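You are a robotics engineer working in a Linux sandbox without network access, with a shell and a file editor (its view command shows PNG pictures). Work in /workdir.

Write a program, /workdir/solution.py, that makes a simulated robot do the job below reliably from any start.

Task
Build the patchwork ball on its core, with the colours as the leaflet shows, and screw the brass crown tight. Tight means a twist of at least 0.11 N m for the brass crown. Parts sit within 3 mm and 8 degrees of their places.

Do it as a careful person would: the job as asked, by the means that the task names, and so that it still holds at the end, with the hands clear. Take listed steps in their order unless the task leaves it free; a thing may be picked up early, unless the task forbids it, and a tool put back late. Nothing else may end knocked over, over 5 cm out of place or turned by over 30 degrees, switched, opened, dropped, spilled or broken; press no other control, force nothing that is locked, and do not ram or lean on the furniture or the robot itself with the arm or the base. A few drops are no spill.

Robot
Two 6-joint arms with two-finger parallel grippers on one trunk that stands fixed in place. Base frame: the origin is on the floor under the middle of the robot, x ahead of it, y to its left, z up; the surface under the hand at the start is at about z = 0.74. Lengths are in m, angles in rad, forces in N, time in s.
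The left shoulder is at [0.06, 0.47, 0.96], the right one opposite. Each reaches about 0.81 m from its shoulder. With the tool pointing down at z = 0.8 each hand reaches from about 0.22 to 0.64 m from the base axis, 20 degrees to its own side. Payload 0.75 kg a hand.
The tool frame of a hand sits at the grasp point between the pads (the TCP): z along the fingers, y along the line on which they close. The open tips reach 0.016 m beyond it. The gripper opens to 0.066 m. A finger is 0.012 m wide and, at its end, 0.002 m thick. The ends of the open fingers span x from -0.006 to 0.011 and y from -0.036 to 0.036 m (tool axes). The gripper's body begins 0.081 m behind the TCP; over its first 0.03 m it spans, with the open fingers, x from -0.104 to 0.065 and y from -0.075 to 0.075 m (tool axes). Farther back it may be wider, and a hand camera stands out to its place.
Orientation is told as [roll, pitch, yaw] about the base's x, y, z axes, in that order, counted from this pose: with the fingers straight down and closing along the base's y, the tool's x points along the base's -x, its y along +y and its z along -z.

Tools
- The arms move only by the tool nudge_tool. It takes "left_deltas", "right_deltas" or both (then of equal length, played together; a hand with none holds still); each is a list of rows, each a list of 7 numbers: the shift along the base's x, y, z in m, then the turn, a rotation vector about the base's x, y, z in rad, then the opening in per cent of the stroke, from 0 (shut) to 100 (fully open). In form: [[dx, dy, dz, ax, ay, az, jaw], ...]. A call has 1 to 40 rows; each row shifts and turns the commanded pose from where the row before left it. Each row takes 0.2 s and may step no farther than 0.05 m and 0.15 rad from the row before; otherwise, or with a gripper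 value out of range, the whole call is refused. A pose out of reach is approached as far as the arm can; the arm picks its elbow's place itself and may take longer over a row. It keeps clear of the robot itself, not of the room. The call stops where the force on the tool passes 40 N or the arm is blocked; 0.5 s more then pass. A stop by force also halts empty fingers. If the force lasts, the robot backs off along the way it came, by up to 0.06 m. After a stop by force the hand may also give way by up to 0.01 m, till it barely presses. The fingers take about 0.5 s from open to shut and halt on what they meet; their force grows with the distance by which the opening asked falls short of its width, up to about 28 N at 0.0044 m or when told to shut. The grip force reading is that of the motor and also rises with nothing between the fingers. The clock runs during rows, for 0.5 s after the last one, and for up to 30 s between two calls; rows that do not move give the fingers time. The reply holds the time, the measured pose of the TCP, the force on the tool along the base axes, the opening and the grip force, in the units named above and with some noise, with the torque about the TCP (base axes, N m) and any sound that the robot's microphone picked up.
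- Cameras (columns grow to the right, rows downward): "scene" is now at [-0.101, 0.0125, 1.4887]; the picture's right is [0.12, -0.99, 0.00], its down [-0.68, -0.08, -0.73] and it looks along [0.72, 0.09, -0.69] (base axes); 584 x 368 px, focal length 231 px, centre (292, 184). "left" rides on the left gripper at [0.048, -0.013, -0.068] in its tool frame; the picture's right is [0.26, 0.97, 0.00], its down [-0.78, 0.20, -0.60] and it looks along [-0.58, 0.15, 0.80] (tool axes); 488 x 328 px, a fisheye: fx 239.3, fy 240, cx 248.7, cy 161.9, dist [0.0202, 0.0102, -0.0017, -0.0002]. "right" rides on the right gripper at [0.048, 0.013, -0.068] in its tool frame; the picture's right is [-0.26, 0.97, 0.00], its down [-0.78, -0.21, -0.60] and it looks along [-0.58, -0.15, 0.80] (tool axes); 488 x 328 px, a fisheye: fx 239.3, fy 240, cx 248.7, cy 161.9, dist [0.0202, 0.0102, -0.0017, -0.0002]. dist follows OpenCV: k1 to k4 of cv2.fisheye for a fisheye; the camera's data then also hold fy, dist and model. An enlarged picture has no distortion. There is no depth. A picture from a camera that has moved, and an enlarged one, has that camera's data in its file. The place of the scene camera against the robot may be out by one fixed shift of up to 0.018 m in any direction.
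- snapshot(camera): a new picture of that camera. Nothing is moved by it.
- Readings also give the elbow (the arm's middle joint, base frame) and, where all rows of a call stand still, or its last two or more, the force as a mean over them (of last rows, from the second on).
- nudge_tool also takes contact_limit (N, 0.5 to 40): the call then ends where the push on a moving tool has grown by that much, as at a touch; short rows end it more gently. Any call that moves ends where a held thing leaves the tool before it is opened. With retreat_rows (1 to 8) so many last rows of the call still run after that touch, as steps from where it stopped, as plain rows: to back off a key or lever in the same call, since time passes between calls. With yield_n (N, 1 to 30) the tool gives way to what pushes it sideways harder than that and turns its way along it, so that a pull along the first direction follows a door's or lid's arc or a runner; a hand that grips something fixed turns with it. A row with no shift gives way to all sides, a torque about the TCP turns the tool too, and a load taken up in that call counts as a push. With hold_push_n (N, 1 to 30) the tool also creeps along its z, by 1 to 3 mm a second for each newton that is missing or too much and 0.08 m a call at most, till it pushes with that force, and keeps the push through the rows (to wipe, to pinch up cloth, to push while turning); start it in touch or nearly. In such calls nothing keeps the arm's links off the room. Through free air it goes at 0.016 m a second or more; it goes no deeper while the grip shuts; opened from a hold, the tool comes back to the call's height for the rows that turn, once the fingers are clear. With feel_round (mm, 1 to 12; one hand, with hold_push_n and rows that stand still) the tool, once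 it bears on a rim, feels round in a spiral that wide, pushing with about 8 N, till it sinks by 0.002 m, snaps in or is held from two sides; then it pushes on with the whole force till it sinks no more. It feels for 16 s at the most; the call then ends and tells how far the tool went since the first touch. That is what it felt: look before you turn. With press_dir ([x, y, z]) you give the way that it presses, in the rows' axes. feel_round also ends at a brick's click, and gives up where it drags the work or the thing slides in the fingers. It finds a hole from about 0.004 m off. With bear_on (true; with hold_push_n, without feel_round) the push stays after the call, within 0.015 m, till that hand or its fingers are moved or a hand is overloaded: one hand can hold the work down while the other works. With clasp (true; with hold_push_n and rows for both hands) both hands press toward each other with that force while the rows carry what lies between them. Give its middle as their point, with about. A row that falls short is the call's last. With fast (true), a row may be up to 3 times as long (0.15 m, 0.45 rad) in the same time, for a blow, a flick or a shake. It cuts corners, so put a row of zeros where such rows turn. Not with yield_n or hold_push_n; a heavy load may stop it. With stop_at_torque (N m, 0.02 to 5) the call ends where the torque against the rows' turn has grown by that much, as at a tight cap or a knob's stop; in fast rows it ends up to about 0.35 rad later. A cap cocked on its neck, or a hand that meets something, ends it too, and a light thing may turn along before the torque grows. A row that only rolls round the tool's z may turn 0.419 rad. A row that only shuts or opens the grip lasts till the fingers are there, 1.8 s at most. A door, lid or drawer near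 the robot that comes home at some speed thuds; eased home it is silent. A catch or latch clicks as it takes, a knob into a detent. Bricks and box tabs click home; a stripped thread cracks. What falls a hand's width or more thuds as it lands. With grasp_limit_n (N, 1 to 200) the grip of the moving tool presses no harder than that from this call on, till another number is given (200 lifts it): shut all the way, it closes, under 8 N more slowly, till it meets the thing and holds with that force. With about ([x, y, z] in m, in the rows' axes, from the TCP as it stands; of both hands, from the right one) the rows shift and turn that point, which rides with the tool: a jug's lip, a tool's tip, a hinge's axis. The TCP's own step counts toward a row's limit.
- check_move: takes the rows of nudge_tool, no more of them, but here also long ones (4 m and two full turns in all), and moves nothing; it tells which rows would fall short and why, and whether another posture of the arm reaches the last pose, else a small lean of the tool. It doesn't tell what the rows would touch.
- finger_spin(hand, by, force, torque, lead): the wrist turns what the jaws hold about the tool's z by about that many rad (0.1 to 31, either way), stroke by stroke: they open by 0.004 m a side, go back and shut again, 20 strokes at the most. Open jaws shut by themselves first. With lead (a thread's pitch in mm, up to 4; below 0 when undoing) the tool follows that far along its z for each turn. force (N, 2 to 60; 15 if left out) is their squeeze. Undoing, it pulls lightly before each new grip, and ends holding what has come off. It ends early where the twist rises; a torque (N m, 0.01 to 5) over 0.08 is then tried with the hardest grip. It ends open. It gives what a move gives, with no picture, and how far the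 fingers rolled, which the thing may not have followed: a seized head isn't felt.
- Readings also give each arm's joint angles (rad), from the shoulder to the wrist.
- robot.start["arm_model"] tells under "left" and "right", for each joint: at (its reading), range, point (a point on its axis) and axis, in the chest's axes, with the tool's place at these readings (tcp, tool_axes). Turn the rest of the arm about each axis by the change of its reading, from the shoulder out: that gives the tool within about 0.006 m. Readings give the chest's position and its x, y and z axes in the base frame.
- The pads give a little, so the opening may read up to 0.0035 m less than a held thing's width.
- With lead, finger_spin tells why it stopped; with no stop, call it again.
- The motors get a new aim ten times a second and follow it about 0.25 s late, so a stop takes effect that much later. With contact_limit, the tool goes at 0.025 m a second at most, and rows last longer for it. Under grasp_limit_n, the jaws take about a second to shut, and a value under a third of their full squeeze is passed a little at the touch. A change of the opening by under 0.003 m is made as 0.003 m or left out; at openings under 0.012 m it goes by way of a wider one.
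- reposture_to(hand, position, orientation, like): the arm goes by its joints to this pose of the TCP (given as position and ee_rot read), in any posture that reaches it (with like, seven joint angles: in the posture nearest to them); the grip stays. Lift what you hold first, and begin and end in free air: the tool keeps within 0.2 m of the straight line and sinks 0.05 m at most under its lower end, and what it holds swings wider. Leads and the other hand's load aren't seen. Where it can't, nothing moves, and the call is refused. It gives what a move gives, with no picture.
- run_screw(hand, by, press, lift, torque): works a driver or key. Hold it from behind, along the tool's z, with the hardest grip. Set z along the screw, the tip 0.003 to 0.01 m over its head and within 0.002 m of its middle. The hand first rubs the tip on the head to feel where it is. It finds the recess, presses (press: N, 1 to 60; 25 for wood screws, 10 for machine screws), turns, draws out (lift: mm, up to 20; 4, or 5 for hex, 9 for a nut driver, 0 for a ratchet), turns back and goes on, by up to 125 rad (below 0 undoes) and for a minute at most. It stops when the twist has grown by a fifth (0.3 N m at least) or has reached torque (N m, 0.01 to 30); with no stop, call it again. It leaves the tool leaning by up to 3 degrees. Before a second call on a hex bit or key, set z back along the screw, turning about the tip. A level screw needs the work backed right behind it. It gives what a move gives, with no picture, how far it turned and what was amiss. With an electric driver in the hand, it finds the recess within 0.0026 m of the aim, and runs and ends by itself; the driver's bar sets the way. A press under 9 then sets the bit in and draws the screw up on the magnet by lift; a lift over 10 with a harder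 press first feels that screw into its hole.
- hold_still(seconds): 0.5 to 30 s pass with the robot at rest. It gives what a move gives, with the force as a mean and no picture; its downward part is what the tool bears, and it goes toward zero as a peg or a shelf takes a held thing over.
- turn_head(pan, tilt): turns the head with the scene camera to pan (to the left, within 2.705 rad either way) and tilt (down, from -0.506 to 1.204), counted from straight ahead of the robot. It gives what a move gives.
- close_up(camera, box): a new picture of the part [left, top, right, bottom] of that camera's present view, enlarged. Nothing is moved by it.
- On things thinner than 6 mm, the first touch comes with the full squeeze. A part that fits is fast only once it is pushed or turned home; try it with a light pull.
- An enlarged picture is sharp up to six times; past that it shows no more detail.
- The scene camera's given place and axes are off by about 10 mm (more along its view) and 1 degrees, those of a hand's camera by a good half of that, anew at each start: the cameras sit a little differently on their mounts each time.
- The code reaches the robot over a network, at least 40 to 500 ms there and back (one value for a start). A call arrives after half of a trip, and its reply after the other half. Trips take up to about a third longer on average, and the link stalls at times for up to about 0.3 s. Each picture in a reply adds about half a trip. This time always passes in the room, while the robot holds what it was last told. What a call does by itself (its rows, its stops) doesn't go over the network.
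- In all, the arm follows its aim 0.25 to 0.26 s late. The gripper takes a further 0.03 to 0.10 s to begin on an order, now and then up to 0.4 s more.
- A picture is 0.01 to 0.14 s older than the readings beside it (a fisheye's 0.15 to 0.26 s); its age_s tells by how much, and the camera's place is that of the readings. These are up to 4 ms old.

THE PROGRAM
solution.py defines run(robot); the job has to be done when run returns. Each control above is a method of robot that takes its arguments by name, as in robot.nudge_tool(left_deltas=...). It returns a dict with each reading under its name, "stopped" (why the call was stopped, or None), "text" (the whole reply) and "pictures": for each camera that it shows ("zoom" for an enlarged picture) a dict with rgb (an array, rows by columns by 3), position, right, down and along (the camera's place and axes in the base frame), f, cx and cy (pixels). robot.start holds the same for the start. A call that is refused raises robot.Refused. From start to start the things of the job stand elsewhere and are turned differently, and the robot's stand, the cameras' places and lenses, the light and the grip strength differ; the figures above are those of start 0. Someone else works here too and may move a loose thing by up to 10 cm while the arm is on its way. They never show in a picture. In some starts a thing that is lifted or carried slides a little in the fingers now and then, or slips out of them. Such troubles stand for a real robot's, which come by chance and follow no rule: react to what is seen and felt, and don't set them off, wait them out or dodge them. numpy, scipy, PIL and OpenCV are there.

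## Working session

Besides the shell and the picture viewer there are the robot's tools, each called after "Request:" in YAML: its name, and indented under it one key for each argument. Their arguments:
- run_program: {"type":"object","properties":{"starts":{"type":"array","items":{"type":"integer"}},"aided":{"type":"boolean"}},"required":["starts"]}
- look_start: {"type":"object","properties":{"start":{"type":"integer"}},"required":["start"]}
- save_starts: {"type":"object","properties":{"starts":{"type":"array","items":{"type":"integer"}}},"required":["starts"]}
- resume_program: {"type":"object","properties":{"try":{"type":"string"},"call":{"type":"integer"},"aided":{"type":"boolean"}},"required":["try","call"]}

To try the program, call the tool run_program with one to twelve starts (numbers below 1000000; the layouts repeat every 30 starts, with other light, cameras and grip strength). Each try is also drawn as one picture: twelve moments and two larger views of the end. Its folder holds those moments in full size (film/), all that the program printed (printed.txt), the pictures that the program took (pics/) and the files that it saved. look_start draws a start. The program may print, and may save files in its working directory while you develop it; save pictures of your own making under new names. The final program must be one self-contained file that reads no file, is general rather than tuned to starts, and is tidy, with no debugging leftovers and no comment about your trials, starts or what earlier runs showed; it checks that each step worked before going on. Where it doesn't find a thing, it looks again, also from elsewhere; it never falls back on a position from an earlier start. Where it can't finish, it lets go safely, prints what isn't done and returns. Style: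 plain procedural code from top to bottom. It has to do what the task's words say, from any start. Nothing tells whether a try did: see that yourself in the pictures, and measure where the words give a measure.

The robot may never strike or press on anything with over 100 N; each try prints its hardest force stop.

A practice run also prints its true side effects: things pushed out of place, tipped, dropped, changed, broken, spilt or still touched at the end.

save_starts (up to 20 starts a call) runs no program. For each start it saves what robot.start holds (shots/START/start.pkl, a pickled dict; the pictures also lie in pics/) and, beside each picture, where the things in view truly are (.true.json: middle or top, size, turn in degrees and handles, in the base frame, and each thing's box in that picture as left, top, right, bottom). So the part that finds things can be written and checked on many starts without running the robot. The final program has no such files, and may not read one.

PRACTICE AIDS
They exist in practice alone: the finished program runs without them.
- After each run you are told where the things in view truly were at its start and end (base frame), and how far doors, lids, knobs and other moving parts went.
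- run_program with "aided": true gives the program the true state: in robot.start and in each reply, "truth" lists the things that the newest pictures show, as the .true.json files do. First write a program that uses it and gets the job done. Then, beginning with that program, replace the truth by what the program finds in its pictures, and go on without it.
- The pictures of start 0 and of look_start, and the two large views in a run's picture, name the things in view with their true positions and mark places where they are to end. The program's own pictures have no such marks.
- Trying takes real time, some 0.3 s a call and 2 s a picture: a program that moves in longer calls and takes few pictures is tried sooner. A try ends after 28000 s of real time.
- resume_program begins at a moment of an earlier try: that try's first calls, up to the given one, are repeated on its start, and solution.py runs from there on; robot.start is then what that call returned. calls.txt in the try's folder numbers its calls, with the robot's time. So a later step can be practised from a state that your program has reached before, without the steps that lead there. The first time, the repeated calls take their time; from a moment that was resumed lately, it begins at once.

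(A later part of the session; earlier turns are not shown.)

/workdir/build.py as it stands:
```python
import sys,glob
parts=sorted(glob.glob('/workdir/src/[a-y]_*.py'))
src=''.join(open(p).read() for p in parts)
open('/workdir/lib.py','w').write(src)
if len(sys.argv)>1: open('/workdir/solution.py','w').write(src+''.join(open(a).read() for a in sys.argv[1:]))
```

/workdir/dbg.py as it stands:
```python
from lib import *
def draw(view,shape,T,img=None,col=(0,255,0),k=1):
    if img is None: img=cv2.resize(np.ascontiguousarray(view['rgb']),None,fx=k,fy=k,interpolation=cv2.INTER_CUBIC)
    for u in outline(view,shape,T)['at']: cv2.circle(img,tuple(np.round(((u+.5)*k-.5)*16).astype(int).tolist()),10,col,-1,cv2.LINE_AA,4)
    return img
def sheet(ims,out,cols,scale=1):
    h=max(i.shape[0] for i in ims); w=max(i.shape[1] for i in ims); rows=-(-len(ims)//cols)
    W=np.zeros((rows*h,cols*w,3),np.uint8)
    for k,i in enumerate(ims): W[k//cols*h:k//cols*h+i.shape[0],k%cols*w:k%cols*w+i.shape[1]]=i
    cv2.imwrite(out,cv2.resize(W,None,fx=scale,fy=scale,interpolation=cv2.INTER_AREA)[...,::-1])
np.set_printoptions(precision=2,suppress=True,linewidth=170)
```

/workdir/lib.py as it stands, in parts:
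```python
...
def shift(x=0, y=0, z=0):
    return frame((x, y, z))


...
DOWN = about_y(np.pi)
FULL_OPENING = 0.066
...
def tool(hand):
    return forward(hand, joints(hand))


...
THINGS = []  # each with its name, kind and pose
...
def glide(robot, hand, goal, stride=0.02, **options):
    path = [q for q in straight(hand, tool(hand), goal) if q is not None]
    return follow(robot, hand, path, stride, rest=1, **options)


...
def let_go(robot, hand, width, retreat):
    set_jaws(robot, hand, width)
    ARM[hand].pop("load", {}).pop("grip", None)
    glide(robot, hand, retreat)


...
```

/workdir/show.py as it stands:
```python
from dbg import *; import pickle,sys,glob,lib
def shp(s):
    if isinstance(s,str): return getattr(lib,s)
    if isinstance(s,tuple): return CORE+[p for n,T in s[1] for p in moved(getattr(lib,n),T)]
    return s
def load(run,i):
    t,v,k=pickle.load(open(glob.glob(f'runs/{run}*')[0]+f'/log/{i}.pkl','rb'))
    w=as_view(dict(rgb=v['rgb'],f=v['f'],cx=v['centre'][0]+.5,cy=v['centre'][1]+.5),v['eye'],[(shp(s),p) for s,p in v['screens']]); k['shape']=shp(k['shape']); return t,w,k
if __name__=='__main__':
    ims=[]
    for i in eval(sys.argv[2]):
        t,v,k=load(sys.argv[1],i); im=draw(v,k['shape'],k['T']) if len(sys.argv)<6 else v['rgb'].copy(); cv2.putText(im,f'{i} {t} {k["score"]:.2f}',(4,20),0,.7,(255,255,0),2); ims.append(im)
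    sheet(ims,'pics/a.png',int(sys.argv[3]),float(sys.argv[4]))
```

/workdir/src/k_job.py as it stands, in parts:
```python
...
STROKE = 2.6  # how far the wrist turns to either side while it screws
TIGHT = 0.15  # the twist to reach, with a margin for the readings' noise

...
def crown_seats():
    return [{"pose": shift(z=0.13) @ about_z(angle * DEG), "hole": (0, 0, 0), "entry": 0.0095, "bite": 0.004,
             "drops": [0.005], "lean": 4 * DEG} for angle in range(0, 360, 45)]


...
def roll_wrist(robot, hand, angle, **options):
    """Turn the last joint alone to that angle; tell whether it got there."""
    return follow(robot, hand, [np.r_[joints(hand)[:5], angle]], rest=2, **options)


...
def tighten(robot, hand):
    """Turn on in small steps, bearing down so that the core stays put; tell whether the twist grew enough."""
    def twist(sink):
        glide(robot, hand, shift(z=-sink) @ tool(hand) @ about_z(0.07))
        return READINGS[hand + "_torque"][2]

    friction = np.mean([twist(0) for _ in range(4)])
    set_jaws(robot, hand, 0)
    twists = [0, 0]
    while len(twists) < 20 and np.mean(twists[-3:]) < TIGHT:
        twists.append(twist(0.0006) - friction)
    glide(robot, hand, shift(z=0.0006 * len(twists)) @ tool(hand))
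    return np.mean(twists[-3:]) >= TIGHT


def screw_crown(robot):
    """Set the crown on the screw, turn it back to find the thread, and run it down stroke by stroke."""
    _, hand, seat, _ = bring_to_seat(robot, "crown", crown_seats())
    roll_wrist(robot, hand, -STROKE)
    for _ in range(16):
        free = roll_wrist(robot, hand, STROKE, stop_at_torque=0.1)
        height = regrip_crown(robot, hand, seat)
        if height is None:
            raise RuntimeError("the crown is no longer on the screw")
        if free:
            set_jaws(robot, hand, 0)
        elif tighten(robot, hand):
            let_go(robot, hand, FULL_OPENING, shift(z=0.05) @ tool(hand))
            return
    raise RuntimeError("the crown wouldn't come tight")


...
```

Request:
resume_program:
  try: "028_start0"
  call: 489
  aided: true

```text
start 0: the program ran to its end; ended at 1300 s after 109 calls; force stops 0; side effects: none; picture: runs/033_start0/film.png
truly, at the start (base frame, m): ball core stand middle [0.546, -0.087, 0.81], turned 14.0 degrees; red ball segment middle [0.427, 0.257, 0.773], turned 175.0 degrees; blue ball segment middle [0.509, 0.169, 0.773], turned 175.0 degrees; cream ball segment middle [0.434, 0.336, 0.773], turned 175.0 degrees; red ball segment middle [0.523, 0.328, 0.773], turned 175.0 degrees; blue ball segment middle [0.516, 0.249, 0.773], turned 175.0 degrees; cream ball segment middle [0.419, 0.177, 0.773], turned 175.0 degrees; blue ball segment middle [0.425, 0.038, 0.761], turned 168.0 degrees; cream ball segment middle [0.529, -0.417, 0.761], turned 131.0 degrees; red ball segment middle [0.331, -0.238, 0.761], turned -31.0 degrees; blue ball segment middle [0.671, -0.129, 0.761], turned -141.0 degrees; cream ball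 segment middle [0.533, -0.253, 0.761], turned 88.0 degrees; red ball segment middle [0.425, -0.118, 0.761], turned 101.0 degrees; gold braid ring middle [0.675, -0.263, 0.768], turned -90.0 degrees; brass crown middle [0.668, 0.083, 0.756], turned -57.0 degrees; segment peg board middle [0.485, 0.251, 0.757], turned -95.0 degrees
truly, at the end (base frame, m): ball core stand middle [0.34, 0.02, 0.81], turned -26.0 degrees; red ball segment middle [0.37, 0.005, 0.797], turned -27.0 degrees; cream ball segment middle [0.342, -0.013, 0.797], turned -87.0 degrees; blue ball segment middle [0.37, 0.005, 0.849], turned -26.0 degrees; cream ball segment middle [0.368, 0.038, 0.849], turned 34.0 degrees; red ball segment middle [0.338, 0.053, 0.849], turned 92.0 degrees; blue ball segment middle [0.311, 0.035, 0.849], turned 152.0 degrees; cream ball segment middle [0.312, 0.003, 0.849], turned -150.0 degrees; red ball segment middle [0.341, -0.013, 0.849], turned -88.0 degrees; gold braid ring middle [0.341, 0.021, 0.823], turned -152.0 degrees; brass crown middle [0.34, 0.02, 0.886], turned 55.0 degrees
```

```bash
cd /workdir && cut -c1-220 runs/033_start0/log.txt; cat runs/033_start0/printed.txt; python3 show.py 033 "[1,3,5,8]" 4 0.6
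```

```text
 490 1009  THREAD
 492 1014   #0 check_core n1 0.60 [-0.1  1.1  0.3] [ 0. -0. -1.]
 494 1016   #1 look_in_hand n1 0.54 [-0.1  0.1  0.7] [-0.1  0.5 -0.9]
 494 1016   #2 look_in_hand n22 0.54 [-0.1  0.1 -4.3] [-0.1  0.5 -0.9]
 499 1031   stirred -2.1,-3.6|8(0) -2.4,-2.4|4(-1) -1.5,-1.8|4(2) -0.7,-0.3|3(-1) -0.6,0.2|-0(4)
 500 1031   #3 look_in_hand n1 0.55 [ 0.1 -0.1 -0.2] [ 1.3 -0.4  0.6]
 500 1031   #4 look_in_hand n22 0.55 [ 0.1 -0.1 -5.2] [ 1.3 -0.4  0.6]
 500 1031   stirred -0.9,0.2|1(4)
 500 1031  threaded (0, 6)
 501 1031  !! nudge_tool [('stopped', 'stopped in row 12 (left hand): the held thing left the tool; the commanded pose is now the measured one')]
 502 1035  ~~ moved ball core stand [0.352, 0.003, 0.81] [0.355, -0.004, 0.814] 21.0 5 hand 0.10
 502 1042  stroke True q5 2.59 Tz 0.14 [-6.3, 12.1, 1.1] ([3.0, -7.0, 136.0], 126.0, 5, 'core', [0.355, -0.004], 21.0)
 503 1042  ~~ moved ball core stand [0.355, -0.004, 0.814] [0.352, 0.003, 0.81] 21.0 0 hand 0.10
 506 1053  #5 regrip_crown n3 0.55 [-1.3 -4.3  2.3] [-0.5 -0.  18.1]
 510 1060  settle [1.7 1.7 4.5] 3 [ 0.1  1.  -0.5] 0.4
 510 1060  regrip 5.3 [351.    4.3]
 512 1070  stroke True q5 2.59 Tz 0.13 [-1.5, 1.6, -0.4] ([0.0, 0.0, 135.0], -177.0, 0, 'core', [0.35, 0.005], 17.0)
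 516 1080  #6 regrip_crown n3 0.53 [-2.6  2.6  1.1] [-0.9  0.  20.6]
 520 1087  settle [ 0.7 -3.1  7.1] 3 [ 1.1 -0.5 -0.9] 0.4
 520 1087  regrip 4.1 [348.5   6.7]
 522 1089  ~~ moved ball core stand [0.35, 0.005, 0.81] [0.347, 0.011, 0.811] 5.0 1 hand 0.09
 522 1101  stroke True q5 2.60 Tz 0.14 [-2.3, 2.4, -0.1] ([1.0, -2.0, 135.0], -115.0, 2, 'core', [0.347, 0.011], 5.0)
 526 1112  #7 regrip_crown n3 0.55 [-4.8  6.6  0.5] [-0.9 -0.  23.4]
 528 1116  settle [ 1.7 -1.1  6.8] 1 [ 0.  -1.   1.5] 0.6
 528 1116  regrip 3.5 [343.7  13.1]
 530 1131  stroke True q5 2.59 Tz 0.08 [-2.1, 3.2, -1.1] ([1.0, -2.0, 134.0], -52.0, 1, 'core', [0.344, 0.014], -1.0)
 534 1142  #8 regrip_crown n3 0.55 [-2.2  3.9 -0.5] [-1.  -0.  -0.9]
 538 1148  settle [-0.3 -2.2  7.8] 3 [-0.2  0.7 -1.3] 0.4
 538 1148  regrip 2.5 [341.6  16.8]
 540 1158  stroke True q5 2.60 Tz 0.16 [0.2, -0.3, -0.4] ([0.0, 0.0, 133.0], 11.0, 0, 'core', [0.343, 0.015], -1.0)
 544 1168  #9 regrip_crown n3 0.54 [-0.3  0.  -1.3] [-1.   0.   2.9]
 548 1176  settle [-0.7 -3.3  6.2] 3 [-0.6  1.7 -1.5] 0.6
 548 1176  regrip 1.7 [341.2  16.6]
 550 1191  stroke True q5 2.60 Tz 0.1 [4.7, -7.6, 0.7] ([-1.0, 0.0, 132.0], 74.0, 0, 'core', [0.346, 0.015], -7.0)
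 554 1202  #10 regrip_crown n3 0.53 [ 3.5 -0.6 -1.6] [-1. -0.  6.]
 558 1209  settle [ 1.6 -1.4  4.4] 3 [ 1.7 -1.1  3.5] 0.8
 558 1209  regrip 1.4 [344.8  15.7]
 560 1210  ~~ moved ball core stand [0.346, 0.014, 0.81] [0.341, 0.016, 0.81] -14.0 0 hand 0.09
 560 1219  stroke True q5 2.59 Tz 0.06 [2.4, -4.4, -0.7] ([0.0, 0.0, 131.0], 137.0, 0, 'core', [0.341, 0.016], -14.0)
 564 1229  #11 regrip_crown n3 0.57 [-6.1  2.6 -2.3] [-1.   0.1  7.9]
 567 1234  settle [-2.3 -3.9  6.1] 2 [-0.9 -0.5 -0.5] 0.1
 567 1234  regrip 0.7 [338.7  18. ]
 569 1244  stroke True q5 2.60 Tz 0.08 [5.2, -5.9, 1.5] ([0.0, -2.0, 130.0], -161.0, 1, 'core', [0.342, 0.019], -21.0)
 573 1254  #12 regrip_crown n3 0.55 [ 1.1  3.5 -3.4] [-1.   0.2  7.4]
 576 1260  settle [ 0.1 -3.4  6.7] 2 [-0.5  0.9 -0.9] 0.4
 576 1260  regrip -0.4 [339.8  21.2]
 578 1261  !! nudge_tool [('stopped', 'stopped in row 18 (left hand): the torque grew by the amount asked; the commanded pose is now the measured one')]
 578 1269  stroke False q5 -0.25 Tz -0.25 [5.5, -6.9, 3.4] ([0.0, 0.0, 130.0], 66.0, 0, 'core', [0.341, 0.02], -25.0)
 582 1276  #13 regrip_crown n3 0.53 [-0.7  0.1 -3.8] [-0.7  0.1 24.6]
 586 1283  settle [ 1.6 -0.1  0.7] 3 [-0.6 -0.8  2.4] 0.4
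 586 1283  regrip -0.8 [339.   21.1]
 595 1293  tighten True [0.09, 0.12, 0.08, 0.11, 0.26, 0.31, 0.28, 0.07] ([0.0, 0.0, 130.0], 55.0, 0, 'core', [0.34, 0.02], -26.0)
 597 1296  WITHDRAW None
 598 1300  FINAL b+0 c-1 b+0 c+0 r-2 b-2 c-4 r-2 ([0.0, 0.0, 130.0], 55.0, 0, 'core', [0.34, 0.02], -26.0) cpu 5
 598 1300  END
```

View /workdir/pics/a.png

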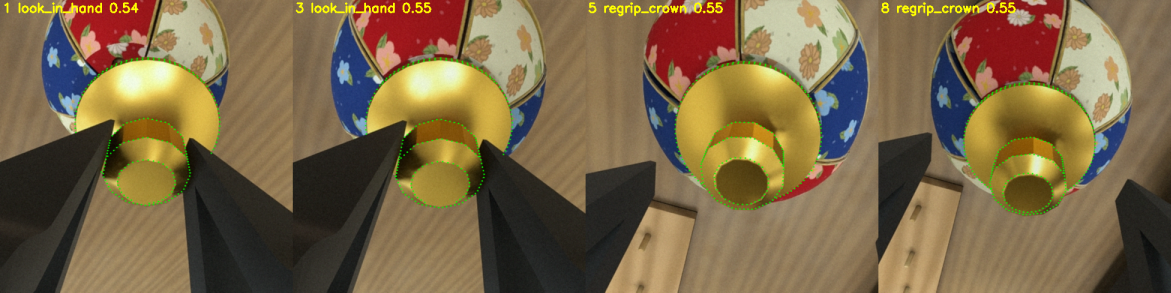

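```bash
cd /workdir && python3 - <<'E'
p='src/k_job.py'; s=open(p).read()
s=s.replace('''    glide(robot, hand, shift(z=0.0006 * len(twists)) @ tool(hand))
''','')
s=s.replace('''crown_seats())
    roll_wrist(robot, hand, -STROKE)
''','''crown_seats())
''').replace("Set the crown on the screw, turn it back to find the thread, and run it down","Set the crown on the screw and run it down").replace('TIGHT = 0.15','TIGHT = 0.16')
s=s.replace('''        elif tighten(robot, hand):
            let_go(robot, hand, FULL_OPENING, shift(z=0.05) @ tool(hand))
''','''        elif tighten(robot, hand):
            let_go(robot, hand, FULL_OPENING, shift(z=0.05) @ tool(hand))
            THINGS[1:] = []
''')
open(p,'w').write(s)
E
cat > sumr.py <<'E'
import sys,glob,re
for d in sorted(glob.glob('/workdir/runs/%s*'%sys.argv[1])):
    L=open(d+'/log.txt').read().splitlines(); c=lambda w:sum(w in l for l in L)
    fin=[l for l in L if 'FINAL' in l or 'CRASH' in l]
    print(d.split('/')[-1],'stages',c('CHECKPOINT'),'takes',c('TAKE'),'gripF',c('grip False'),'down',c('SET DOWN'),'thrN',c('threaded None'),'insN',c('INSPECT None'),'press',c('PRESS'),'surv',c('found'),'stops',c('!!'),'moved',c('~~'),open(d+'/printed.txt').read()[-130:].strip())
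    for l in fin: print('    ',l[:200])
E
python3 build.py exp/hooks.py
```

```text
(no output)
```

Request:
run_program:
  starts: [1,2,3,4,6,8,11,12]
  aided: true

```text
start 1: the program ran to its end; ended at 69 s after 25 calls; force stops 0; side effects: none; picture: runs/034_start1/film.png
truly, at the start (base frame, m): ball core stand middle [0.724, 0.316, 0.81], turned 128.0 degrees; red ball segment middle [0.435, 0.249, 0.773], turned -154.0 degrees; blue ball segment middle [0.551, 0.217, 0.773], turned -154.0 degrees; cream ball segment middle [0.4, 0.321, 0.773], turned -154.0 degrees; red ball segment middle [0.481, 0.36, 0.773], turned -154.0 degrees; blue ball segment middle [0.516, 0.289, 0.773], turned -154.0 degrees; cream ball segment middle [0.471, 0.177, 0.773], turned -154.0 degrees; blue ball segment middle [0.558, -0.366, 0.761], turned -59.0 degrees; cream ball segment middle [0.703, -0.324, 0.761], turned -155.0 degrees; red ball segment middle [0.336, -0.275, 0.761], turned -69.0 degrees; blue ball segment middle [0.551, -0.083, 0.761], turned 131.0 degrees; cream ball segment middle [0.439, -0.268, 0.761], turned 27.0 degrees; red ball segment middle [0.382, -0.114, 0.761], turned 78.0 degrees; gold braid ring middle [0.57, -0.215, 0.768], turned -91.0 degrees; brass crown middle [0.386, 0.001, 0.756], turned 131.0 degrees; segment peg board middle [0.488, 0.275, 0.757], turned -64.0 degrees
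truly, at the end (base frame, m): ball core stand middle [0.724, 0.316, 0.81], turned 128.0 degrees; red ball segment middle [0.435, 0.249, 0.773], turned -154.0 degrees; blue ball segment middle [0.551, 0.217, 0.773], turned -154.0 degrees; cream ball segment middle [0.4, 0.321, 0.773], turned -154.0 degrees; red ball segment middle [0.481, 0.36, 0.773], turned -154.0 degrees; blue ball segment middle [0.516, 0.289, 0.773], turned -154.0 degrees; cream ball segment middle [0.471, 0.177, 0.773], turned -154.0 degrees; blue ball segment middle [0.558, -0.366, 0.761], turned -59.0 degrees; cream ball segment middle [0.703, -0.324, 0.761], turned -155.0 degrees; red ball segment middle [0.336, -0.275, 0.761], turned -69.0 degrees; blue ball segment middle [0.551, -0.083, 0.761], turned 131.0 degrees; cream ball segment middle [0.439, -0.268, 0.761], turned 27.0 degrees; red ball segment middle [0.382, -0.114, 0.761], turned 78.0 degrees; gold braid ring middle [0.57, -0.215, 0.768], turned -91.0 degrees; brass crown middle [0.386, 0.001, 0.756], turned 131.0 degrees
Stopped: the core can't be made out. Not yet fitted: ring, crown, red, blue, cream, red, blue, cream, red, blue, cream, red, blue, cream.

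start 2: the program ran to its end; ended at 604 s after 221 calls; force stops 1, the hardest at 40 N; side effects: none; picture: runs/034_start2/film.png
truly, at the start (base frame, m): ball core stand middle [0.632, -0.146, 0.81], turned -3.0 degrees; red ball segment middle [0.406, 0.186, 0.773], turned 174.0 degrees; blue ball segment middle [0.487, 0.097, 0.773], turned 174.0 degrees; cream ball segment middle [0.414, 0.266, 0.773], turned 174.0 degrees; red ball segment middle [0.504, 0.256, 0.773], turned 174.0 degrees; blue ball segment middle [0.495, 0.177, 0.773], turned 174.0 degrees; cream ball segment middle [0.397, 0.107, 0.773], turned 174.0 degrees; blue ball segment middle [0.505, -0.545, 0.761], turned -173.0 degrees; cream ball segment middle [0.508, -0.155, 0.761], turned 59.0 degrees; red ball segment middle [0.507, 0.007, 0.761], turned 7.0 degrees; blue ball segment middle [0.455, -0.409, 0.761], turned 47.0 degrees; cream ball segment middle [0.6, -0.375, 0.761], turned -152.0 degrees; red ball segment middle [0.362, -0.203, 0.761], turned 95.0 degrees; gold braid ring middle [0.714, -0.292, 0.768], turned -84.0 degrees; brass crown middle [0.671, 0.134, 0.756], turned 50.0 degrees; segment peg board middle [0.464, 0.18, 0.757], turned -96.0 degrees
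truly, at the end (base frame, m): ball core stand middle [0.271, -0.003, 0.81], turned -4.0 degrees; red ball segment middle [0.289, 0.025, 0.797], turned 61.0 degrees; blue ball segment middle [0.257, 0.026, 0.839], turned 115.0 degrees; cream ball segment middle [0.412, 0.268, 0.773], turned 175.0 degrees; red ball segment middle [0.252, -0.03, 0.797], turned -126.0 degrees; blue ball segment middle [0.493, 0.179, 0.773], turned 174.0 degrees; cream ball segment middle [0.395, 0.109, 0.773], turned 174.0 degrees; blue ball segment middle [0.505, -0.545, 0.761], turned -173.0 degrees; cream ball segment middle [0.425, -0.302, 0.761], turned 149.0 degrees; red ball segment middle [0.507, 0.007, 0.761], turned 7.0 degrees; blue ball segment middle [0.455, -0.409, 0.761], turned 47.0 degrees; cream ball segment middle [0.6, -0.375, 0.761], turned -152.0 degrees; red ball segment middle [0.362, -0.203, 0.761], turned 95.0 degrees; gold braid ring middle [0.714, -0.292, 0.768], turned -84.0 degrees; brass crown middle [0.671, 0.134, 0.756], turned 50.0 degrees
Stopped: the blue part hangs above its seat. Not yet fitted: ring, crown, blue, cream, blue, cream, red, blue, cream, red, blue, cream.

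start 3: the program ran to its end; ended at 836 s after 325 calls; force stops 0; side effects: none; picture: runs/034_start3/film.png
truly, at the start (base frame, m): ball core stand middle [0.564, -0.073, 0.81], turned -90.0 degrees; red ball segment middle [0.422, 0.231, 0.773], turned -163.0 degrees; blue ball segment middle [0.531, 0.18, 0.773], turned -163.0 degrees; cream ball segment middle [0.399, 0.308, 0.773], turned -163.0 degrees; red ball segment middle [0.485, 0.334, 0.773], turned -163.0 degrees; blue ball segment middle [0.508, 0.257, 0.773], turned -163.0 degrees; cream ball segment middle [0.445, 0.154, 0.773], turned -163.0 degrees; blue ball segment middle [0.442, 0.043, 0.761], turned -178.0 degrees; cream ball segment middle [0.533, -0.502, 0.761], turned -68.0 degrees; red ball segment middle [0.566, 0.043, 0.761], turned 23.0 degrees; blue ball segment middle [0.674, -0.055, 0.761], turned 5.0 degrees; cream ball segment middle [0.329, -0.055, 0.761], turned 46.0 degrees; red ball segment middle [0.534, -0.19, 0.761], turned 48.0 degrees; gold braid ring middle [0.756, -0.245, 0.768], turned -101.0 degrees; brass crown middle [0.66, 0.068, 0.756], turned -21.0 degrees; segment peg board middle [0.478, 0.248, 0.757], turned -73.0 degrees
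truly, at the end (base frame, m): ball core stand middle [0.306, 0.005, 0.81], turned -91.0 degrees; red ball segment middle [0.277, -0.011, 0.797], turned -151.0 degrees; blue ball segment middle [0.306, 0.038, 0.797], turned 90.0 degrees; cream ball segment middle [0.335, -0.011, 0.797], turned -30.0 degrees; red ball segment middle [0.335, 0.021, 0.797], turned 29.0 degrees; blue ball segment middle [0.306, -0.028, 0.797], turned -90.0 degrees; cream ball segment middle [0.277, 0.021, 0.797], turned 151.0 degrees; blue ball segment middle [0.335, 0.022, 0.849], turned 29.0 degrees; cream ball segment middle [0.533, -0.502, 0.761], turned -68.0 degrees; red ball segment middle [0.566, 0.043, 0.761], turned 23.0 degrees; blue ball segment middle [0.688, -0.039, 0.761], turned 55.0 degrees; cream ball segment middle [0.414, -0.275, 0.761], turned -179.0 degrees; red ball segment middle [0.534, -0.19, 0.761], turned 48.0 degrees; gold braid ring middle [0.306, 0.006, 0.823], turned -61.0 degrees; brass crown middle [0.66, 0.068, 0.756], turned -21.0 degrees
Stopped: the blue part is out of reach. Not yet fitted: crown, red, red, cream, blue, cream.

start 4: the program ran to its end; ended at 1344 s after 601 calls; force stops 0; side effects: none; picture: runs/034_start4/film.png
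truly, at the start (base frame, m): ball core stand middle [0.609, -0.081, 0.81], turned 85.0 degrees; red ball segment middle [0.46, 0.154, 0.773], turned -180.0 degrees; blue ball segment middle [0.55, 0.074, 0.773], turned -180.0 degrees; cream ball segment middle [0.46, 0.234, 0.773], turned -180.0 degrees; red ball segment middle [0.55, 0.234, 0.773], turned -180.0 degrees; blue ball segment middle [0.55, 0.154, 0.773], turned -180.0 degrees; cream ball segment middle [0.46, 0.074, 0.773], turned -180.0 degrees; blue ball segment middle [0.352, -0.151, 0.761], turned -14.0 degrees; cream ball segment middle [0.467, -0.163, 0.761], turned -46.0 degrees; red ball segment middle [0.51, -0.329, 0.761], turned -158.0 degrees; blue ball segment middle [0.617, -0.497, 0.761], turned -17.0 degrees; cream ball segment middle [0.391, -0.437, 0.761], turned 4.0 degrees; red ball segment middle [0.394, -0.337, 0.761], turned -83.0 degrees; gold braid ring middle [0.636, -0.255, 0.768], turned -67.0 degrees; brass crown middle [0.433, -0.062, 0.756], turned 85.0 degrees; ring rest middle [0.636, -0.255, 0.752], turned -67.0 degrees
truly, at the end (base frame, m): ball core stand middle [0.281, -0.011, 0.81], turned 55.0 degrees; red ball segment middle [0.248, -0.007, 0.797], turned 173.0 degrees; blue ball segment middle [0.262, -0.037, 0.797], turned -124.0 degrees; cream ball segment middle [0.294, -0.041, 0.797], turned -65.0 degrees; red ball segment middle [0.314, -0.014, 0.797], turned -6.0 degrees; blue ball segment middle [0.299, 0.016, 0.797], turned 55.0 degrees; cream ball segment middle [0.267, 0.02, 0.797], turned 114.0 degrees; blue ball segment middle [0.248, -0.007, 0.849], turned 175.0 degrees; cream ball segment middle [0.3, 0.016, 0.849], turned 55.0 degrees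; red ball segment middle [0.294, -0.041, 0.849], turned -67.0 degrees; blue ball segment middle [0.314, -0.014, 0.849], turned -7.0 degrees; cream ball segment middle [0.262, -0.037, 0.849], turned -126.0 degrees; red ball segment middle [0.267, 0.019, 0.849], turned 116.0 degrees; gold braid ring middle [0.281, -0.01, 0.823], turned 168.0 degrees; brass crown middle [0.281, -0.011, 0.886], turned -137.0 degrees
The ball is built and its crown is tight.

start 6: the program ran to its end; ended at 1654 s after 707 calls; force stops 0; side effects: none; picture: runs/034_start6/film.png
truly, at the start (base frame, m): ball core stand middle [0.652, 0.103, 0.81], turned 84.0 degrees; red ball segment middle [0.411, 0.303, 0.773], turned -156.0 degrees; blue ball segment middle [0.526, 0.266, 0.773], turned -156.0 degrees; cream ball segment middle [0.379, 0.376, 0.773], turned -156.0 degrees; red ball segment middle [0.461, 0.413, 0.773], turned -156.0 degrees; blue ball segment middle [0.493, 0.34, 0.773], turned -156.0 degrees; cream ball segment middle [0.444, 0.23, 0.773], turned -156.0 degrees; blue ball segment middle [0.346, 0.004, 0.761], turned 88.0 degrees; cream ball segment middle [0.567, -0.359, 0.761], turned 128.0 degrees; red ball segment middle [0.365, -0.087, 0.761], turned 166.0 degrees; blue ball segment middle [0.571, -0.037, 0.761], turned -73.0 degrees; cream ball segment middle [0.456, -0.023, 0.761], turned 72.0 degrees; red ball segment middle [0.521, -0.148, 0.761], turned -33.0 degrees; gold braid ring middle [0.638, -0.153, 0.768], turned -82.0 degrees; brass crown middle [0.667, 0.351, 0.756], turned 4.0 degrees; segment peg board middle [0.465, 0.327, 0.757], turned -66.0 degrees
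truly, at the end (base frame, m): ball core stand middle [0.311, 0.016, 0.81], turned 51.0 degrees; red ball segment middle [0.279, 0.022, 0.797], turned 171.0 degrees; blue ball segment middle [0.333, 0.042, 0.797], turned 50.0 degrees; cream ball segment middle [0.323, -0.014, 0.797], turned -70.0 degrees; red ball segment middle [0.344, 0.011, 0.797], turned -11.0 degrees; blue ball segment middle [0.291, -0.009, 0.797], turned -130.0 degrees; cream ball segment middle [0.3, 0.048, 0.797], turned 111.0 degrees; blue ball segment middle [0.344, 0.011, 0.849], turned -9.0 degrees; cream ball segment middle [0.29, -0.008, 0.849], turned -130.0 degrees; red ball segment middle [0.3, 0.048, 0.849], turned 110.0 degrees; blue ball segment middle [0.279, 0.022, 0.849], turned 170.0 degrees; cream ball segment middle [0.333, 0.042, 0.849], turned 49.0 degrees; red ball segment middle [0.323, -0.014, 0.849], turned -69.0 degrees; gold braid ring middle [0.312, 0.017, 0.823], turned -49.0 degrees; brass crown middle [0.311, 0.016, 0.886], turned -63.0 degrees; segment peg board middle [0.456, 0.332, 0.757], turned -66.0 degrees
The ball is built and its crown is tight.

start 8: the program ran to its end; ended at 728 s after 322 calls; force stops 0; side effects: none; picture: runs/034_start8/film.png
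truly, at the start (base frame, m): ball core stand middle [0.532, 0.125, 0.81], turned 63.0 degrees; red ball segment middle [0.377, 0.338, 0.773], turned -146.0 degrees; blue ball segment middle [0.496, 0.321, 0.773], turned -146.0 degrees; cream ball segment middle [0.332, 0.404, 0.773], turned -146.0 degrees; red ball segment middle [0.407, 0.454, 0.773], turned -146.0 degrees; blue ball segment middle [0.451, 0.388, 0.773], turned -146.0 degrees; cream ball segment middle [0.421, 0.271, 0.773], turned -146.0 degrees; blue ball segment middle [0.373, -0.29, 0.761], turned -27.0 degrees; cream ball segment middle [0.45, -0.047, 0.761], turned 90.0 degrees; red ball segment middle [0.328, -0.044, 0.761], turned 113.0 degrees; blue ball segment middle [0.66, 0.046, 0.761], turned -2.0 degrees; cream ball segment middle [0.71, -0.131, 0.761], turned 55.0 degrees; red ball segment middle [0.368, 0.08, 0.761], turned -106.0 degrees; gold braid ring middle [0.591, -0.076, 0.768], turned -86.0 degrees; brass crown middle [0.686, 0.136, 0.756], turned -114.0 degrees; ring rest middle [0.591, -0.076, 0.752], turned -86.0 degrees
truly, at the end (base frame, m): ball core stand middle [0.35, -0.046, 0.81], turned 68.0 degrees; red ball segment middle [0.334, 0.187, 0.753], turned 142.0 degrees; blue ball segment middle [0.493, 0.323, 0.773], turned -146.0 degrees; cream ball segment middle [0.329, 0.405, 0.773], turned -146.0 degrees; red ball segment middle [0.311, 0.61, 0.753], turned -123.0 degrees; blue ball segment middle [0.449, 0.389, 0.773], turned -146.0 degrees; cream ball segment middle [0.419, 0.273, 0.773], turned -146.0 degrees; blue ball segment middle [0.373, -0.29, 0.761], turned -27.0 degrees; cream ball segment middle [0.45, -0.047, 0.761], turned 90.0 degrees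; red ball segment middle [0.533, 0.541, 0.761], turned -180.0 degrees; blue ball segment middle [0.66, 0.046, 0.761], turned -2.0 degrees; cream ball segment middle [0.71, -0.131, 0.761], turned 55.0 degrees; red ball segment middle [0.436, 0.615, 0.761], turned 180.0 degrees; gold braid ring middle [0.591, -0.076, 0.768], turned -86.0 degrees; brass crown middle [0.686, 0.136, 0.756], turned -114.0 degrees; segment peg board middle [0.423, 0.372, 0.757], turned -56.0 degrees
Stopped: the red part wouldn't go on. Not yet fitted: ring, crown, red, blue, cream, red, blue, cream, red, blue, cream, red, blue, cream.

start 11: the program ran to its end; ended at 548 s after 232 calls; force stops 0; side effects: none; picture: runs/034_start11/film.png
truly, at the start (base frame, m): ball core stand middle [0.653, -0.155, 0.81], turned 105.0 degrees; red ball segment middle [0.375, 0.172, 0.773], turned 166.0 degrees; blue ball segment middle [0.443, 0.073, 0.773], turned 166.0 degrees; cream ball segment middle [0.394, 0.25, 0.773], turned 166.0 degrees; red ball segment middle [0.481, 0.228, 0.773], turned 166.0 degrees; blue ball segment middle [0.462, 0.151, 0.773], turned 166.0 degrees; cream ball segment middle [0.356, 0.094, 0.773], turned 166.0 degrees; blue ball segment middle [0.43, -0.545, 0.761], turned 145.0 degrees; cream ball segment middle [0.612, -0.504, 0.761], turned 126.0 degrees; red ball segment middle [0.471, -0.221, 0.761], turned -28.0 degrees; blue ball segment middle [0.371, -0.311, 0.761], turned 47.0 degrees; cream ball segment middle [0.339, -0.078, 0.761], turned 153.0 degrees; red ball segment middle [0.28, -0.324, 0.761], turned 25.0 degrees; gold braid ring middle [0.667, -0.321, 0.768], turned -91.0 degrees; brass crown middle [0.608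, 0.041, 0.756], turned 21.0 degrees; segment peg board middle [0.432, 0.158, 0.757], turned -104.0 degrees
truly, at the end (base frame, m): ball core stand middle [0.275, 0.001, 0.81], turned 103.0 degrees; red ball segment middle [0.307, -0.008, 0.797], turned -11.0 degrees; blue ball segment middle [0.441, 0.076, 0.773], turned 167.0 degrees; cream ball segment middle [0.391, 0.252, 0.773], turned 167.0 degrees; red ball segment middle [0.243, 0.01, 0.797], turned 163.0 degrees; blue ball segment middle [0.301, 0.022, 0.839], turned 34.0 degrees; cream ball segment middle [0.354, 0.096, 0.773], turned 167.0 degrees; blue ball segment middle [0.43, -0.545, 0.761], turned 145.0 degrees; cream ball segment middle [0.612, -0.504, 0.761], turned 126.0 degrees; red ball segment middle [0.428, -0.644, 0.761], turned 180.0 degrees; blue ball segment middle [0.371, -0.311, 0.761], turned 47.0 degrees; cream ball segment middle [0.463, -0.411, 0.761], turned 180.0 degrees; red ball segment middle [0.28, -0.324, 0.761], turned 25.0 degrees; gold braid ring middle [0.667, -0.321, 0.768], turned -91.0 degrees; brass crown middle [0.608, 0.041, 0.756], turned 21.0 degrees; cream lantern panel middle [0.53, 0.835, 0.815], turned 0.0 degrees
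Stopped: the blue part hangs above its seat. Not yet fitted: ring, crown, blue, cream, blue, cream, red, blue, cream, red, blue, cream.

start 12: the program ran to its end; ended at 447 s after 204 calls; force stops 0; side effects: none; picture: runs/034_start12/film.png
truly, at the start (base frame, m): ball core stand middle [0.603, -0.051, 0.81], turned 14.0 degrees; red ball segment middle [0.417, 0.211, 0.773], turned 160.0 degrees; blue ball segment middle [0.475, 0.105, 0.773], turned 160.0 degrees; cream ball segment middle [0.444, 0.286, 0.773], turned 160.0 degrees; red ball segment middle [0.529, 0.256, 0.773], turned 160.0 degrees; blue ball segment middle [0.502, 0.18, 0.773], turned 160.0 degrees; cream ball segment middle [0.39, 0.136, 0.773], turned 160.0 degrees; blue ball segment middle [0.477, -0.266, 0.761], turned -58.0 degrees; cream ball segment middle [0.417, -0.407, 0.761], turned -74.0 degrees; red ball segment middle [0.448, -0.159, 0.761], turned 80.0 degrees; blue ball segment middle [0.404, -0.021, 0.761], turned -122.0 degrees; cream ball segment middle [0.763, -0.38, 0.761], turned 31.0 degrees; red ball segment middle [0.353, -0.26, 0.761], turned -160.0 degrees; gold braid ring middle [0.646, -0.325, 0.768], turned -91.0 degrees; brass crown middle [0.618, -0.221, 0.756], turned 89.0 degrees; segment peg board middle [0.473, 0.191, 0.757], turned -110.0 degrees
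truly, at the end (base frame, m): ball core stand middle [0.306, 0.008, 0.81], turned 11.0 degrees; red ball segment middle [0.295, -0.024, 0.797], turned -110.0 degrees; blue ball segment middle [0.455, 0.424, 0.753], turned 143.0 degrees; cream ball segment middle [0.441, 0.29, 0.773], turned 161.0 degrees; red ball segment middle [0.316, 0.039, 0.797], turned 72.0 degrees; blue ball segment middle [0.284, 0.033, 0.797], turned 131.0 degrees; cream ball segment middle [0.388, 0.139, 0.773], turned 160.0 degrees; blue ball segment middle [0.477, -0.266, 0.761], turned -58.0 degrees; cream ball segment middle [0.417, -0.407, 0.761], turned -74.0 degrees; red ball segment middle [0.517, -0.477, 0.761], turned 180.0 degrees; blue ball segment middle [0.449, -0.567, 0.761], turned 180.0 degrees; cream ball segment middle [0.763, -0.38, 0.761], turned 31.0 degrees; red ball segment middle [0.353, -0.26, 0.761], turned -160.0 degrees; gold braid ring middle [0.646, -0.325, 0.768], turned -91.0 degrees; brass crown middle [0.618, -0.221, 0.756], turned 89.0 degrees
Stopped: the blue part is out of reach. Not yet fitted: ring, crown, cream, red, blue, cream, blue, cream, red, blue, cream.
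```

```bash
cd /workdir; python3 sumr.py 034 | cut -c1-170; cut -c1-200 runs/034_start1/log.txt; grep -n "=====" runs/034_start2/log.txt | tail -1; tail -32 runs/034_start2/log.txt | cut -c1-220
```

```text
034_start1 stages 0 takes 0 gripF 0 down 0 thrN 0 insN 0 press 0 surv 1 stops 0 moved 0 the core can't be made out. Not yet fitted: ring, crown, red, blue, cream, red, bl
       25   69  FINAL b(off)z21 b(off)z21 c(off)z21 c(off)z21 r(off)z21 r(off)z21 b(off)z33 b(off)z33 c(off)z33 c(off)z33 r(off)z33 r(off)z33 ([-338.0, -315.0, -0.0], 131
034_start11 stages 3 takes 9 gripF 1 down 2 thrN 0 insN 0 press 4 surv 1 stops 0 moved 3 d: the blue part hangs above its seat. Not yet fitted: ring, crown, blue, cream, 
      232  548  FINAL b(off)z21 b(off)z21 c(off)z21 c(off)z21 r(off)z21 r(off)z21 r+0 r+6 b(off)z33 c(off)z33 c(off)z33 b-9z99 ([333.0, 40.0, -0.0], 21.0, 0, 'core', [0.2
034_start12 stages 4 takes 8 gripF 0 down 3 thrN 1 insN 0 press 0 surv 1 stops 0 moved 2 Stopped: the blue part is out of reach. Not yet fitted: ring, crown, cream, red, 
      204  446  FINAL b(off)z13 r(off)z21 b(off)z21 b(off)z21 c(off)z21 c(off)z21 r(off)z21 c(off)z33 c(off)z33 r+1 b+0 r-1 ([312.0, -229.0, -0.0], 89.0, 0, 'core', [0.30
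034_start2 stages 3 takes 7 gripF 0 down 1 thrN 0 insN 0 press 4 surv 1 stops 1 moved 3 d: the blue part hangs above its seat. Not yet fitted: ring, crown, blue, cream, b
      221  604  FINAL r(off)z21 b(off)z21 b(off)z21 c(off)z21 c(off)z21 r(off)z21 b(off)z33 c(off)z33 c(off)z33 r+5 r-2 b-1z99 ([400.0, 137.0, -0.0], 50.0, 0, 'core', [0.
034_start3 stages 9 takes 14 gripF 2 down 2 thrN 0 insN 0 press 0 surv 1 stops 0 moved 3 Stopped: the blue part is out of reach. Not yet fitted: crown, red, red, cream, b
      325  836  FINAL c(off)z21 c(off)z21 b(off)z21 r(off)z21 r(off)z21 b+1 c+1 r+0 b+1 c+2 r+0 b+0 ([354.0, 63.0, -0.0], -21.0, 0, 'core', [0.306, 0.005], -91.0) cpu 53
034_start4 stages 14 takes 19 gripF 1 down 1 thrN 0 insN 0 press 0 surv 1 stops 1 moved 8 The ball is built and its crown is tight.
      601 1343  FINAL b+0 c-1 r-2 b+1 c+0 r-1 c+0 r+1 b+0 c-1 r-2 b-2 ([0.0, 0.0, 130.0], -137.0, 0, 'core', [0.281, -0.011], 55.0) cpu 72
034_start6 stages 14 takes 24 gripF 1 down 5 thrN 1 insN 0 press 1 surv 2 stops 2 moved 7 The ball is built and its crown is tight.
      707 1653  FINAL b-1 c+0 r+0 b-1 c-1 r-2 c-2 r-1 b-1 c-1 r+0 b+0 ([0.0, 0.0, 130.0], -63.0, 0, 'core', [0.311, 0.016], 51.0) cpu 86
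034_start8 stages 1 takes 18 gripF 0 down 16 thrN 14 insN 0 press 0 surv 1 stops 0 moved 4 the red part wouldn't go on. Not yet fitted: ring, crown, red, blue, cream, red
      322  728  FINAL r(off)z13 r(off)z13 r(off)z21 r(off)z21 b(off)z21 b(off)z21 c(off)z21 c(off)z21 b(off)z33 b(off)z33 c(off)z33 c(off)z33 ([336.0, 182.0, -0.0], -114.
   0    0  ===== prepare 
   1    0  mount 0.74
   2    0  mount 0.76
  11    9  found missing []
  13   35  #0 sight_core n9 0.73 [ 24.1 -28.3   2.8] [ 4.  -2.1 -1.6]
  15   38  #1 sight_core n9 0.72 [ 0.1 -0.9  1.8] [-0.4 -0.8 -0.2]
  17   42  #2 sight_core n9 0.74 [ 2.5 -0.7  1.4] [-0.1 -0.2  0.5]
  19   49  #3 sight_core n9 0.75 [ 0.3 -0.2  0.4] [ 0.  -0.   0.2]
  21   53  #4 sight_core n9 0.74 [-0.7 -0.1 -0. ] [-0.1 -0.1  0.2]
  21   53  calib left True [ 0.   0.6 -1.1 -3.5  2.2  0.7] [717.5 301.    7.6] [0.724, 0.316, 0.81]
  24   63  #5 sight_core n9 0.65 [ 7.6 12.5 -4.6] [ 1.5  2.2 -1.3]
  24   63  calib right False [ 0.2 -0.7  0.8  0.1 -0.2 -3.5] [721.1 315.4   8.7] [0.724, 0.316, 0.81]
  24   63  WITHDRAW None
  25   69  FINAL b(off)z21 b(off)z21 c(off)z21 c(off)z21 r(off)z21 r(off)z21 b(off)z33 b(off)z33 c(off)z33 c(off)z33 r(off)z33 r(off)z33 ([-338.0, -315.0, -0.0], 131.0, 0, 'core', [0.724, 0.316], 128.
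  25   69  END
95: 161  409  ===== fit_part blue
 163  414   #44 look_at n3 0.57 [-3.  -2.4  1.5] [-1.   0.5  1.7]
 163  414   #45 any_way_up n36 0.36 [-11.3  -9.3  -1. ] [  -0.5   -1.3 -119.1]
 163  414   #46 any_way_up n36 0.56 [-3.3 -2.2  0.3] [  0.6   1.1 174.5]
 163  414   #47 any_way_up n36 0.35 [-12.2 -10.2   0.1] [ -0.5   0.9 -69.9]
 163  414   #48 any_way_up n36 0.35 [-11.8  -8.3  -0.6] [-0.2 -0.3 84.2]
 163  414   #49 any_way_up n36 0.33 [-11.5  -7.2  -0.8] [ -0.2   1.1 148. ]
 166  421   settle [ 2.1  2.5 -1.7] 1 [-0.7  0.1  0.5] 0.4
 167  423  grip True w 45.4/46.4
 169  425  #50 look_in_hand n1 0.66 [ 0.9 -1.9 -0. ] [-0.3  1.5  1.2]
 169  425  THREAD
 171  429   #51 check_core n1 0.67 [-1.2 -1.6  1. ] [-0.1 -0.1  1. ]
 173  432   #52 look_in_hand n1 0.62 [ 0.4 -0.2 -0.6] [ 0.4 -0.   0.1]
 178  449   stirred -0.0,-0.2|12(4) -1.1,-0.9|8(2) -0.6,-0.6|5(4) -0.2,0.2|2(2) -0.2,1.0|-1(3)
 179  449   #53 look_in_hand n1 0.62 [ 0.2  0.  -0.2] [-0.5  0.3 -0.2]
 183  463   stirred -0.1,0.6|80(3) -0.7,0.9|66(2) -0.2,-0.5|54(4) 0.2,-0.2|40(8) 1.0,-1.0|40(24)
 183  463  threaded (60, 44)
 184  463  !! nudge_tool [('stopped', 'stopped in row 1 (left hand): the force on the tool passed its limit at 40 N (the readings are from after the stop); the commanded pose is now the measured one')]
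 186  467  #54 INSPECT [ 0.2 -0.6 45.1 -1.9 -0.5  0.6] | TRUE blue  r 33 az 1 z 99 yaw 0 tilt 178
 186  467  PRESS
 191  489   stirred -0.1,-0.8|59(4) 0.1,-1.2|50(3) 0.8,1.6|41(2) -0.3,0.1|38(10) 0.6,-1.0|38(19)
 195  500  #55 INSPECT [ 0.  -0.4 44.9 -1.7 -0.5 -0.4] | TRUE blue  r 33 az 1 z 99 yaw -1 tilt 178
 195  500  PRESS
 200  523   stirred -1.7,-1.1|57(4) -0.5,0.0|47(3) 0.6,0.2|39(4) 1.3,-0.3|38(15) 1.4,-0.7|38(20)
 204  534  #56 INSPECT [ 0.2 -0.3 44.8 -1.8 -0.6 -0.2] | TRUE blue  r 33 az 1 z 99 yaw 0 tilt 178
 204  534  PRESS
 208  553   stirred -1.0,-0.9|56(4) -0.5,-0.5|46(3) 0.2,1.3|38(2) 0.5,0.6|38(14)
 212  564  #57 INSPECT [ 0.1 -0.5 44.9 -1.9 -0.6 -0.4] | TRUE blue  r 32 az -0 z 99 yaw -1 tilt 178
 212  564  PRESS
 217  586   stirred -1.8,-0.9|56(4) -0.2,-0.1|48(2) 0.0,0.9|38(2) 0.5,-0.1|38(14) 0.8,-0.6|38(24)
 220  597  WITHDRAW None
 221  604  FINAL r(off)z21 b(off)z21 b(off)z21 c(off)z21 c(off)z21 r(off)z21 b(off)z33 c(off)z33 c(off)z33 r+5 r-2 b-1z99 ([400.0, 137.0, -0.0], 50.0, 0, 'core', [0.271, -0.003], -4.0) cpu 44
 221  604  END
```

```bash
cd /workdir && grep -h "INSPECT\|threaded" runs/034_start{2,3,4,6,11,12}/log.txt | grep -v "z 99" | awk '/threaded/{t=$0; sub(/.*threaded/,"",t); next} {sub(/.*INSPECT/,""); print t, $0}' | sed 's/  */ /g; s/| TRUE//; s/ r 3[23]//' | cut -c1-100
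```

```text
 (0, 4) [-0. -0.8 0.9 -0.7 0.9 8.1]  red b az 2 z 57 yaw 8 tilt 179
 (180, 1) [-0.4 0.8 -0.4 -1.3 -0.8 -0.8]  red b r 34 az -0 z 57 yaw -2 tilt 179
 (0, 2) [-0.5 0.1 2.2 -0.9 0.7 0.1]  red b az 1 z 57 yaw 0 tilt 178
 (180, 54) [-0.2 -0.2 1.1 -0.3 -0.1 -0.2]  red b az 1 z 57 yaw 0 tilt 180
 (60, 13) [-0.1 0.2 2.6 0.3 0.7 1.1]  blue r 34 az 2 z 57 yaw 1 tilt 179
 (-120, 64) [-0.2 0.3 2. -1.3 -0.4 1.1]  blue az 0 z 57 yaw 2 tilt 179
 (120, 17) [-0.9 0. 2.6 0.4 0.3 1.5]  cream r 34 az 2 z 57 yaw 2 tilt 179
 (-60, 53) [ 0.3 0. 1.9 -0.1 0. 0.8]  cream az 2 z 57 yaw 1 tilt 179
 (30, 39) [ 0.6 0.4 0.5 0.5 -0.1 0. ]  gold r 1 az 2 z 83 yaw -30 tilt 0
 (0, 34) [0.4 0.3 3.5 0.4 0.2 0.7]  blue r 34 az 1 z 109 yaw 0 tilt 0
 (0, 51) [ 0. 0.2 1.8 -0.8 -0.1 0.3]  red b az 2 z 57 yaw 0 tilt 180
 (180, 39) [-0.2 0.3 2.5 -1.5 -0.6 -1.1]  red b az -1 z 57 yaw -1 tilt 179
 (60, 46) [ 0.1 0.2 3.4 -1. -0.2 -0.4]  blue az 0 z 57 yaw -1 tilt 179
 (-120, 54) [-0.6 -0.1 2.2 -0.2 -0.8 2.4]  blue az 0 z 57 yaw 2 tilt 180
 (120, 12) [ 0.1 -0.1 3.1 0. -0.4 -2.3]  cream az -2 z 57 yaw -2 tilt 180
 (-60, 66) [ 0.1 -0.1 3.6 0. -0.6 0.8]  cream r 34 az 0 z 57 yaw 0 tilt 179
 (30, 41) [-0.2 0.1 0.9 0.6 -0.1 0. ]  gold r 0 az -23 z 83 yaw -7 tilt 0
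 (180, 3) [ 0.3 -0.5 3.6 0.2 -0.5 -0.6]  blue az -1 z 109 yaw -1 tilt 0
 (0, 30) [-0.3 -0.8 4.3 0. 0.4 2.6]  blue r 34 az 1 z 109 yaw 2 tilt 0
 (-120, 31) [ 0.6 -0.1 3. -0.1 0.5 -0.2]  cream az -0 z 109 yaw 0 tilt 0
 (60, 23) [-0.3 -0.6 4.9 -0. 0.1 1.3]  cream az 0 z 109 yaw 0 tilt 0
 (120, 33) [ 0.1 -1.4 5.9 -0.2 -0.9 0.1]  red b az -2 z 109 yaw -2 tilt 0
 (-60, 34) [ 0.1 1.5 6.6 0.2 -0. 2. ]  red b az -1 z 109 yaw -1 tilt 0
 (0, 49) [-0.3 0.2 2.1 -1.2 0.6 0.2]  red b az -1 z 57 yaw -1 tilt 179
 (180, 37) [ 0.6 0.7 3.5 0.6 -0.3 1. ]  red b az -1 z 57 yaw 0 tilt 178
 (60, 17) [-0.2 -0. 3.7 0.1 0.2 -0.2]  blue az 0 z 57 yaw -1 tilt 180
 (-120, 56) [-0.2 1. 4.5 -1.1 -0.4 3.7]  blue r 34 az 2 z 57 yaw 3 tilt 180
 (120, 12) [ 0.5 -0.3 4.3 0.1 0.8 0.2]  cream r 34 az 0 z 57 yaw 0 tilt 180
 (-60, 49) [-0.5 0.2 5.9 -0.9 -0.9 3. ]  cream az 0 z 57 yaw 4 tilt 179
 (30, 41) [ 0.7 -0.7 1. 0.7 -0.5 0. ]  gold r 1 az -27 z 83 yaw 23 tilt 0
 (0, 25) [ 1.2 -0.3 1.2 1.3 0.4 0.6]  blue az 0 z 109 yaw 1 tilt 0
 (180, 34) [ 1.4 0.1 2.3 0.5 1. -0.3]  blue az 0 z 109 yaw 1 tilt 0
 (-120, 5) [-0.1 -0.6 2.2 -0.5 -0.2 -0.1]  cream az -0 z 109 yaw 0 tilt 0
 (60, 25) [ 0.2 1.2 5.7 -1. 0.6 2.5]  cream az 1 z 109 yaw 1 tilt 0
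 (120, 34) [ 0.3 -1.5 5.1 0.4 -0.8 0.8]  red b az 0 z 109 yaw -1 tilt 0
 (-60, 34) [-0.4 0.5 1.9 -0. -0.4 2. ]  red b az 0 z 109 yaw 1 tilt 0
 (0, 54) [-0.1 0.5 2.6 -0.7 0.4 9.9]  red b r 34 az 5 z 57 yaw 10 tilt 180
 (180, 5) [ 0.5 0.6 2.4 0.2 -1.1 -0.1]  red b az 1 z 57 yaw 1 tilt 178
 (0, 51) [-1. -1.1 3. -0.8 0.7 0.8]  red b r 34 az 0 z 57 yaw 1 tilt 179
 (180, 9) [-0.1 0.4 3. -0.6 -0.2 -0.4]  red b r 34 az 0 z 57 yaw 0 tilt 179
 (60, 48) [ 0.1 0.2 2.6 -0.2 -0.5 -0.7]  blue az 0 z 57 yaw 0 tilt 179
```

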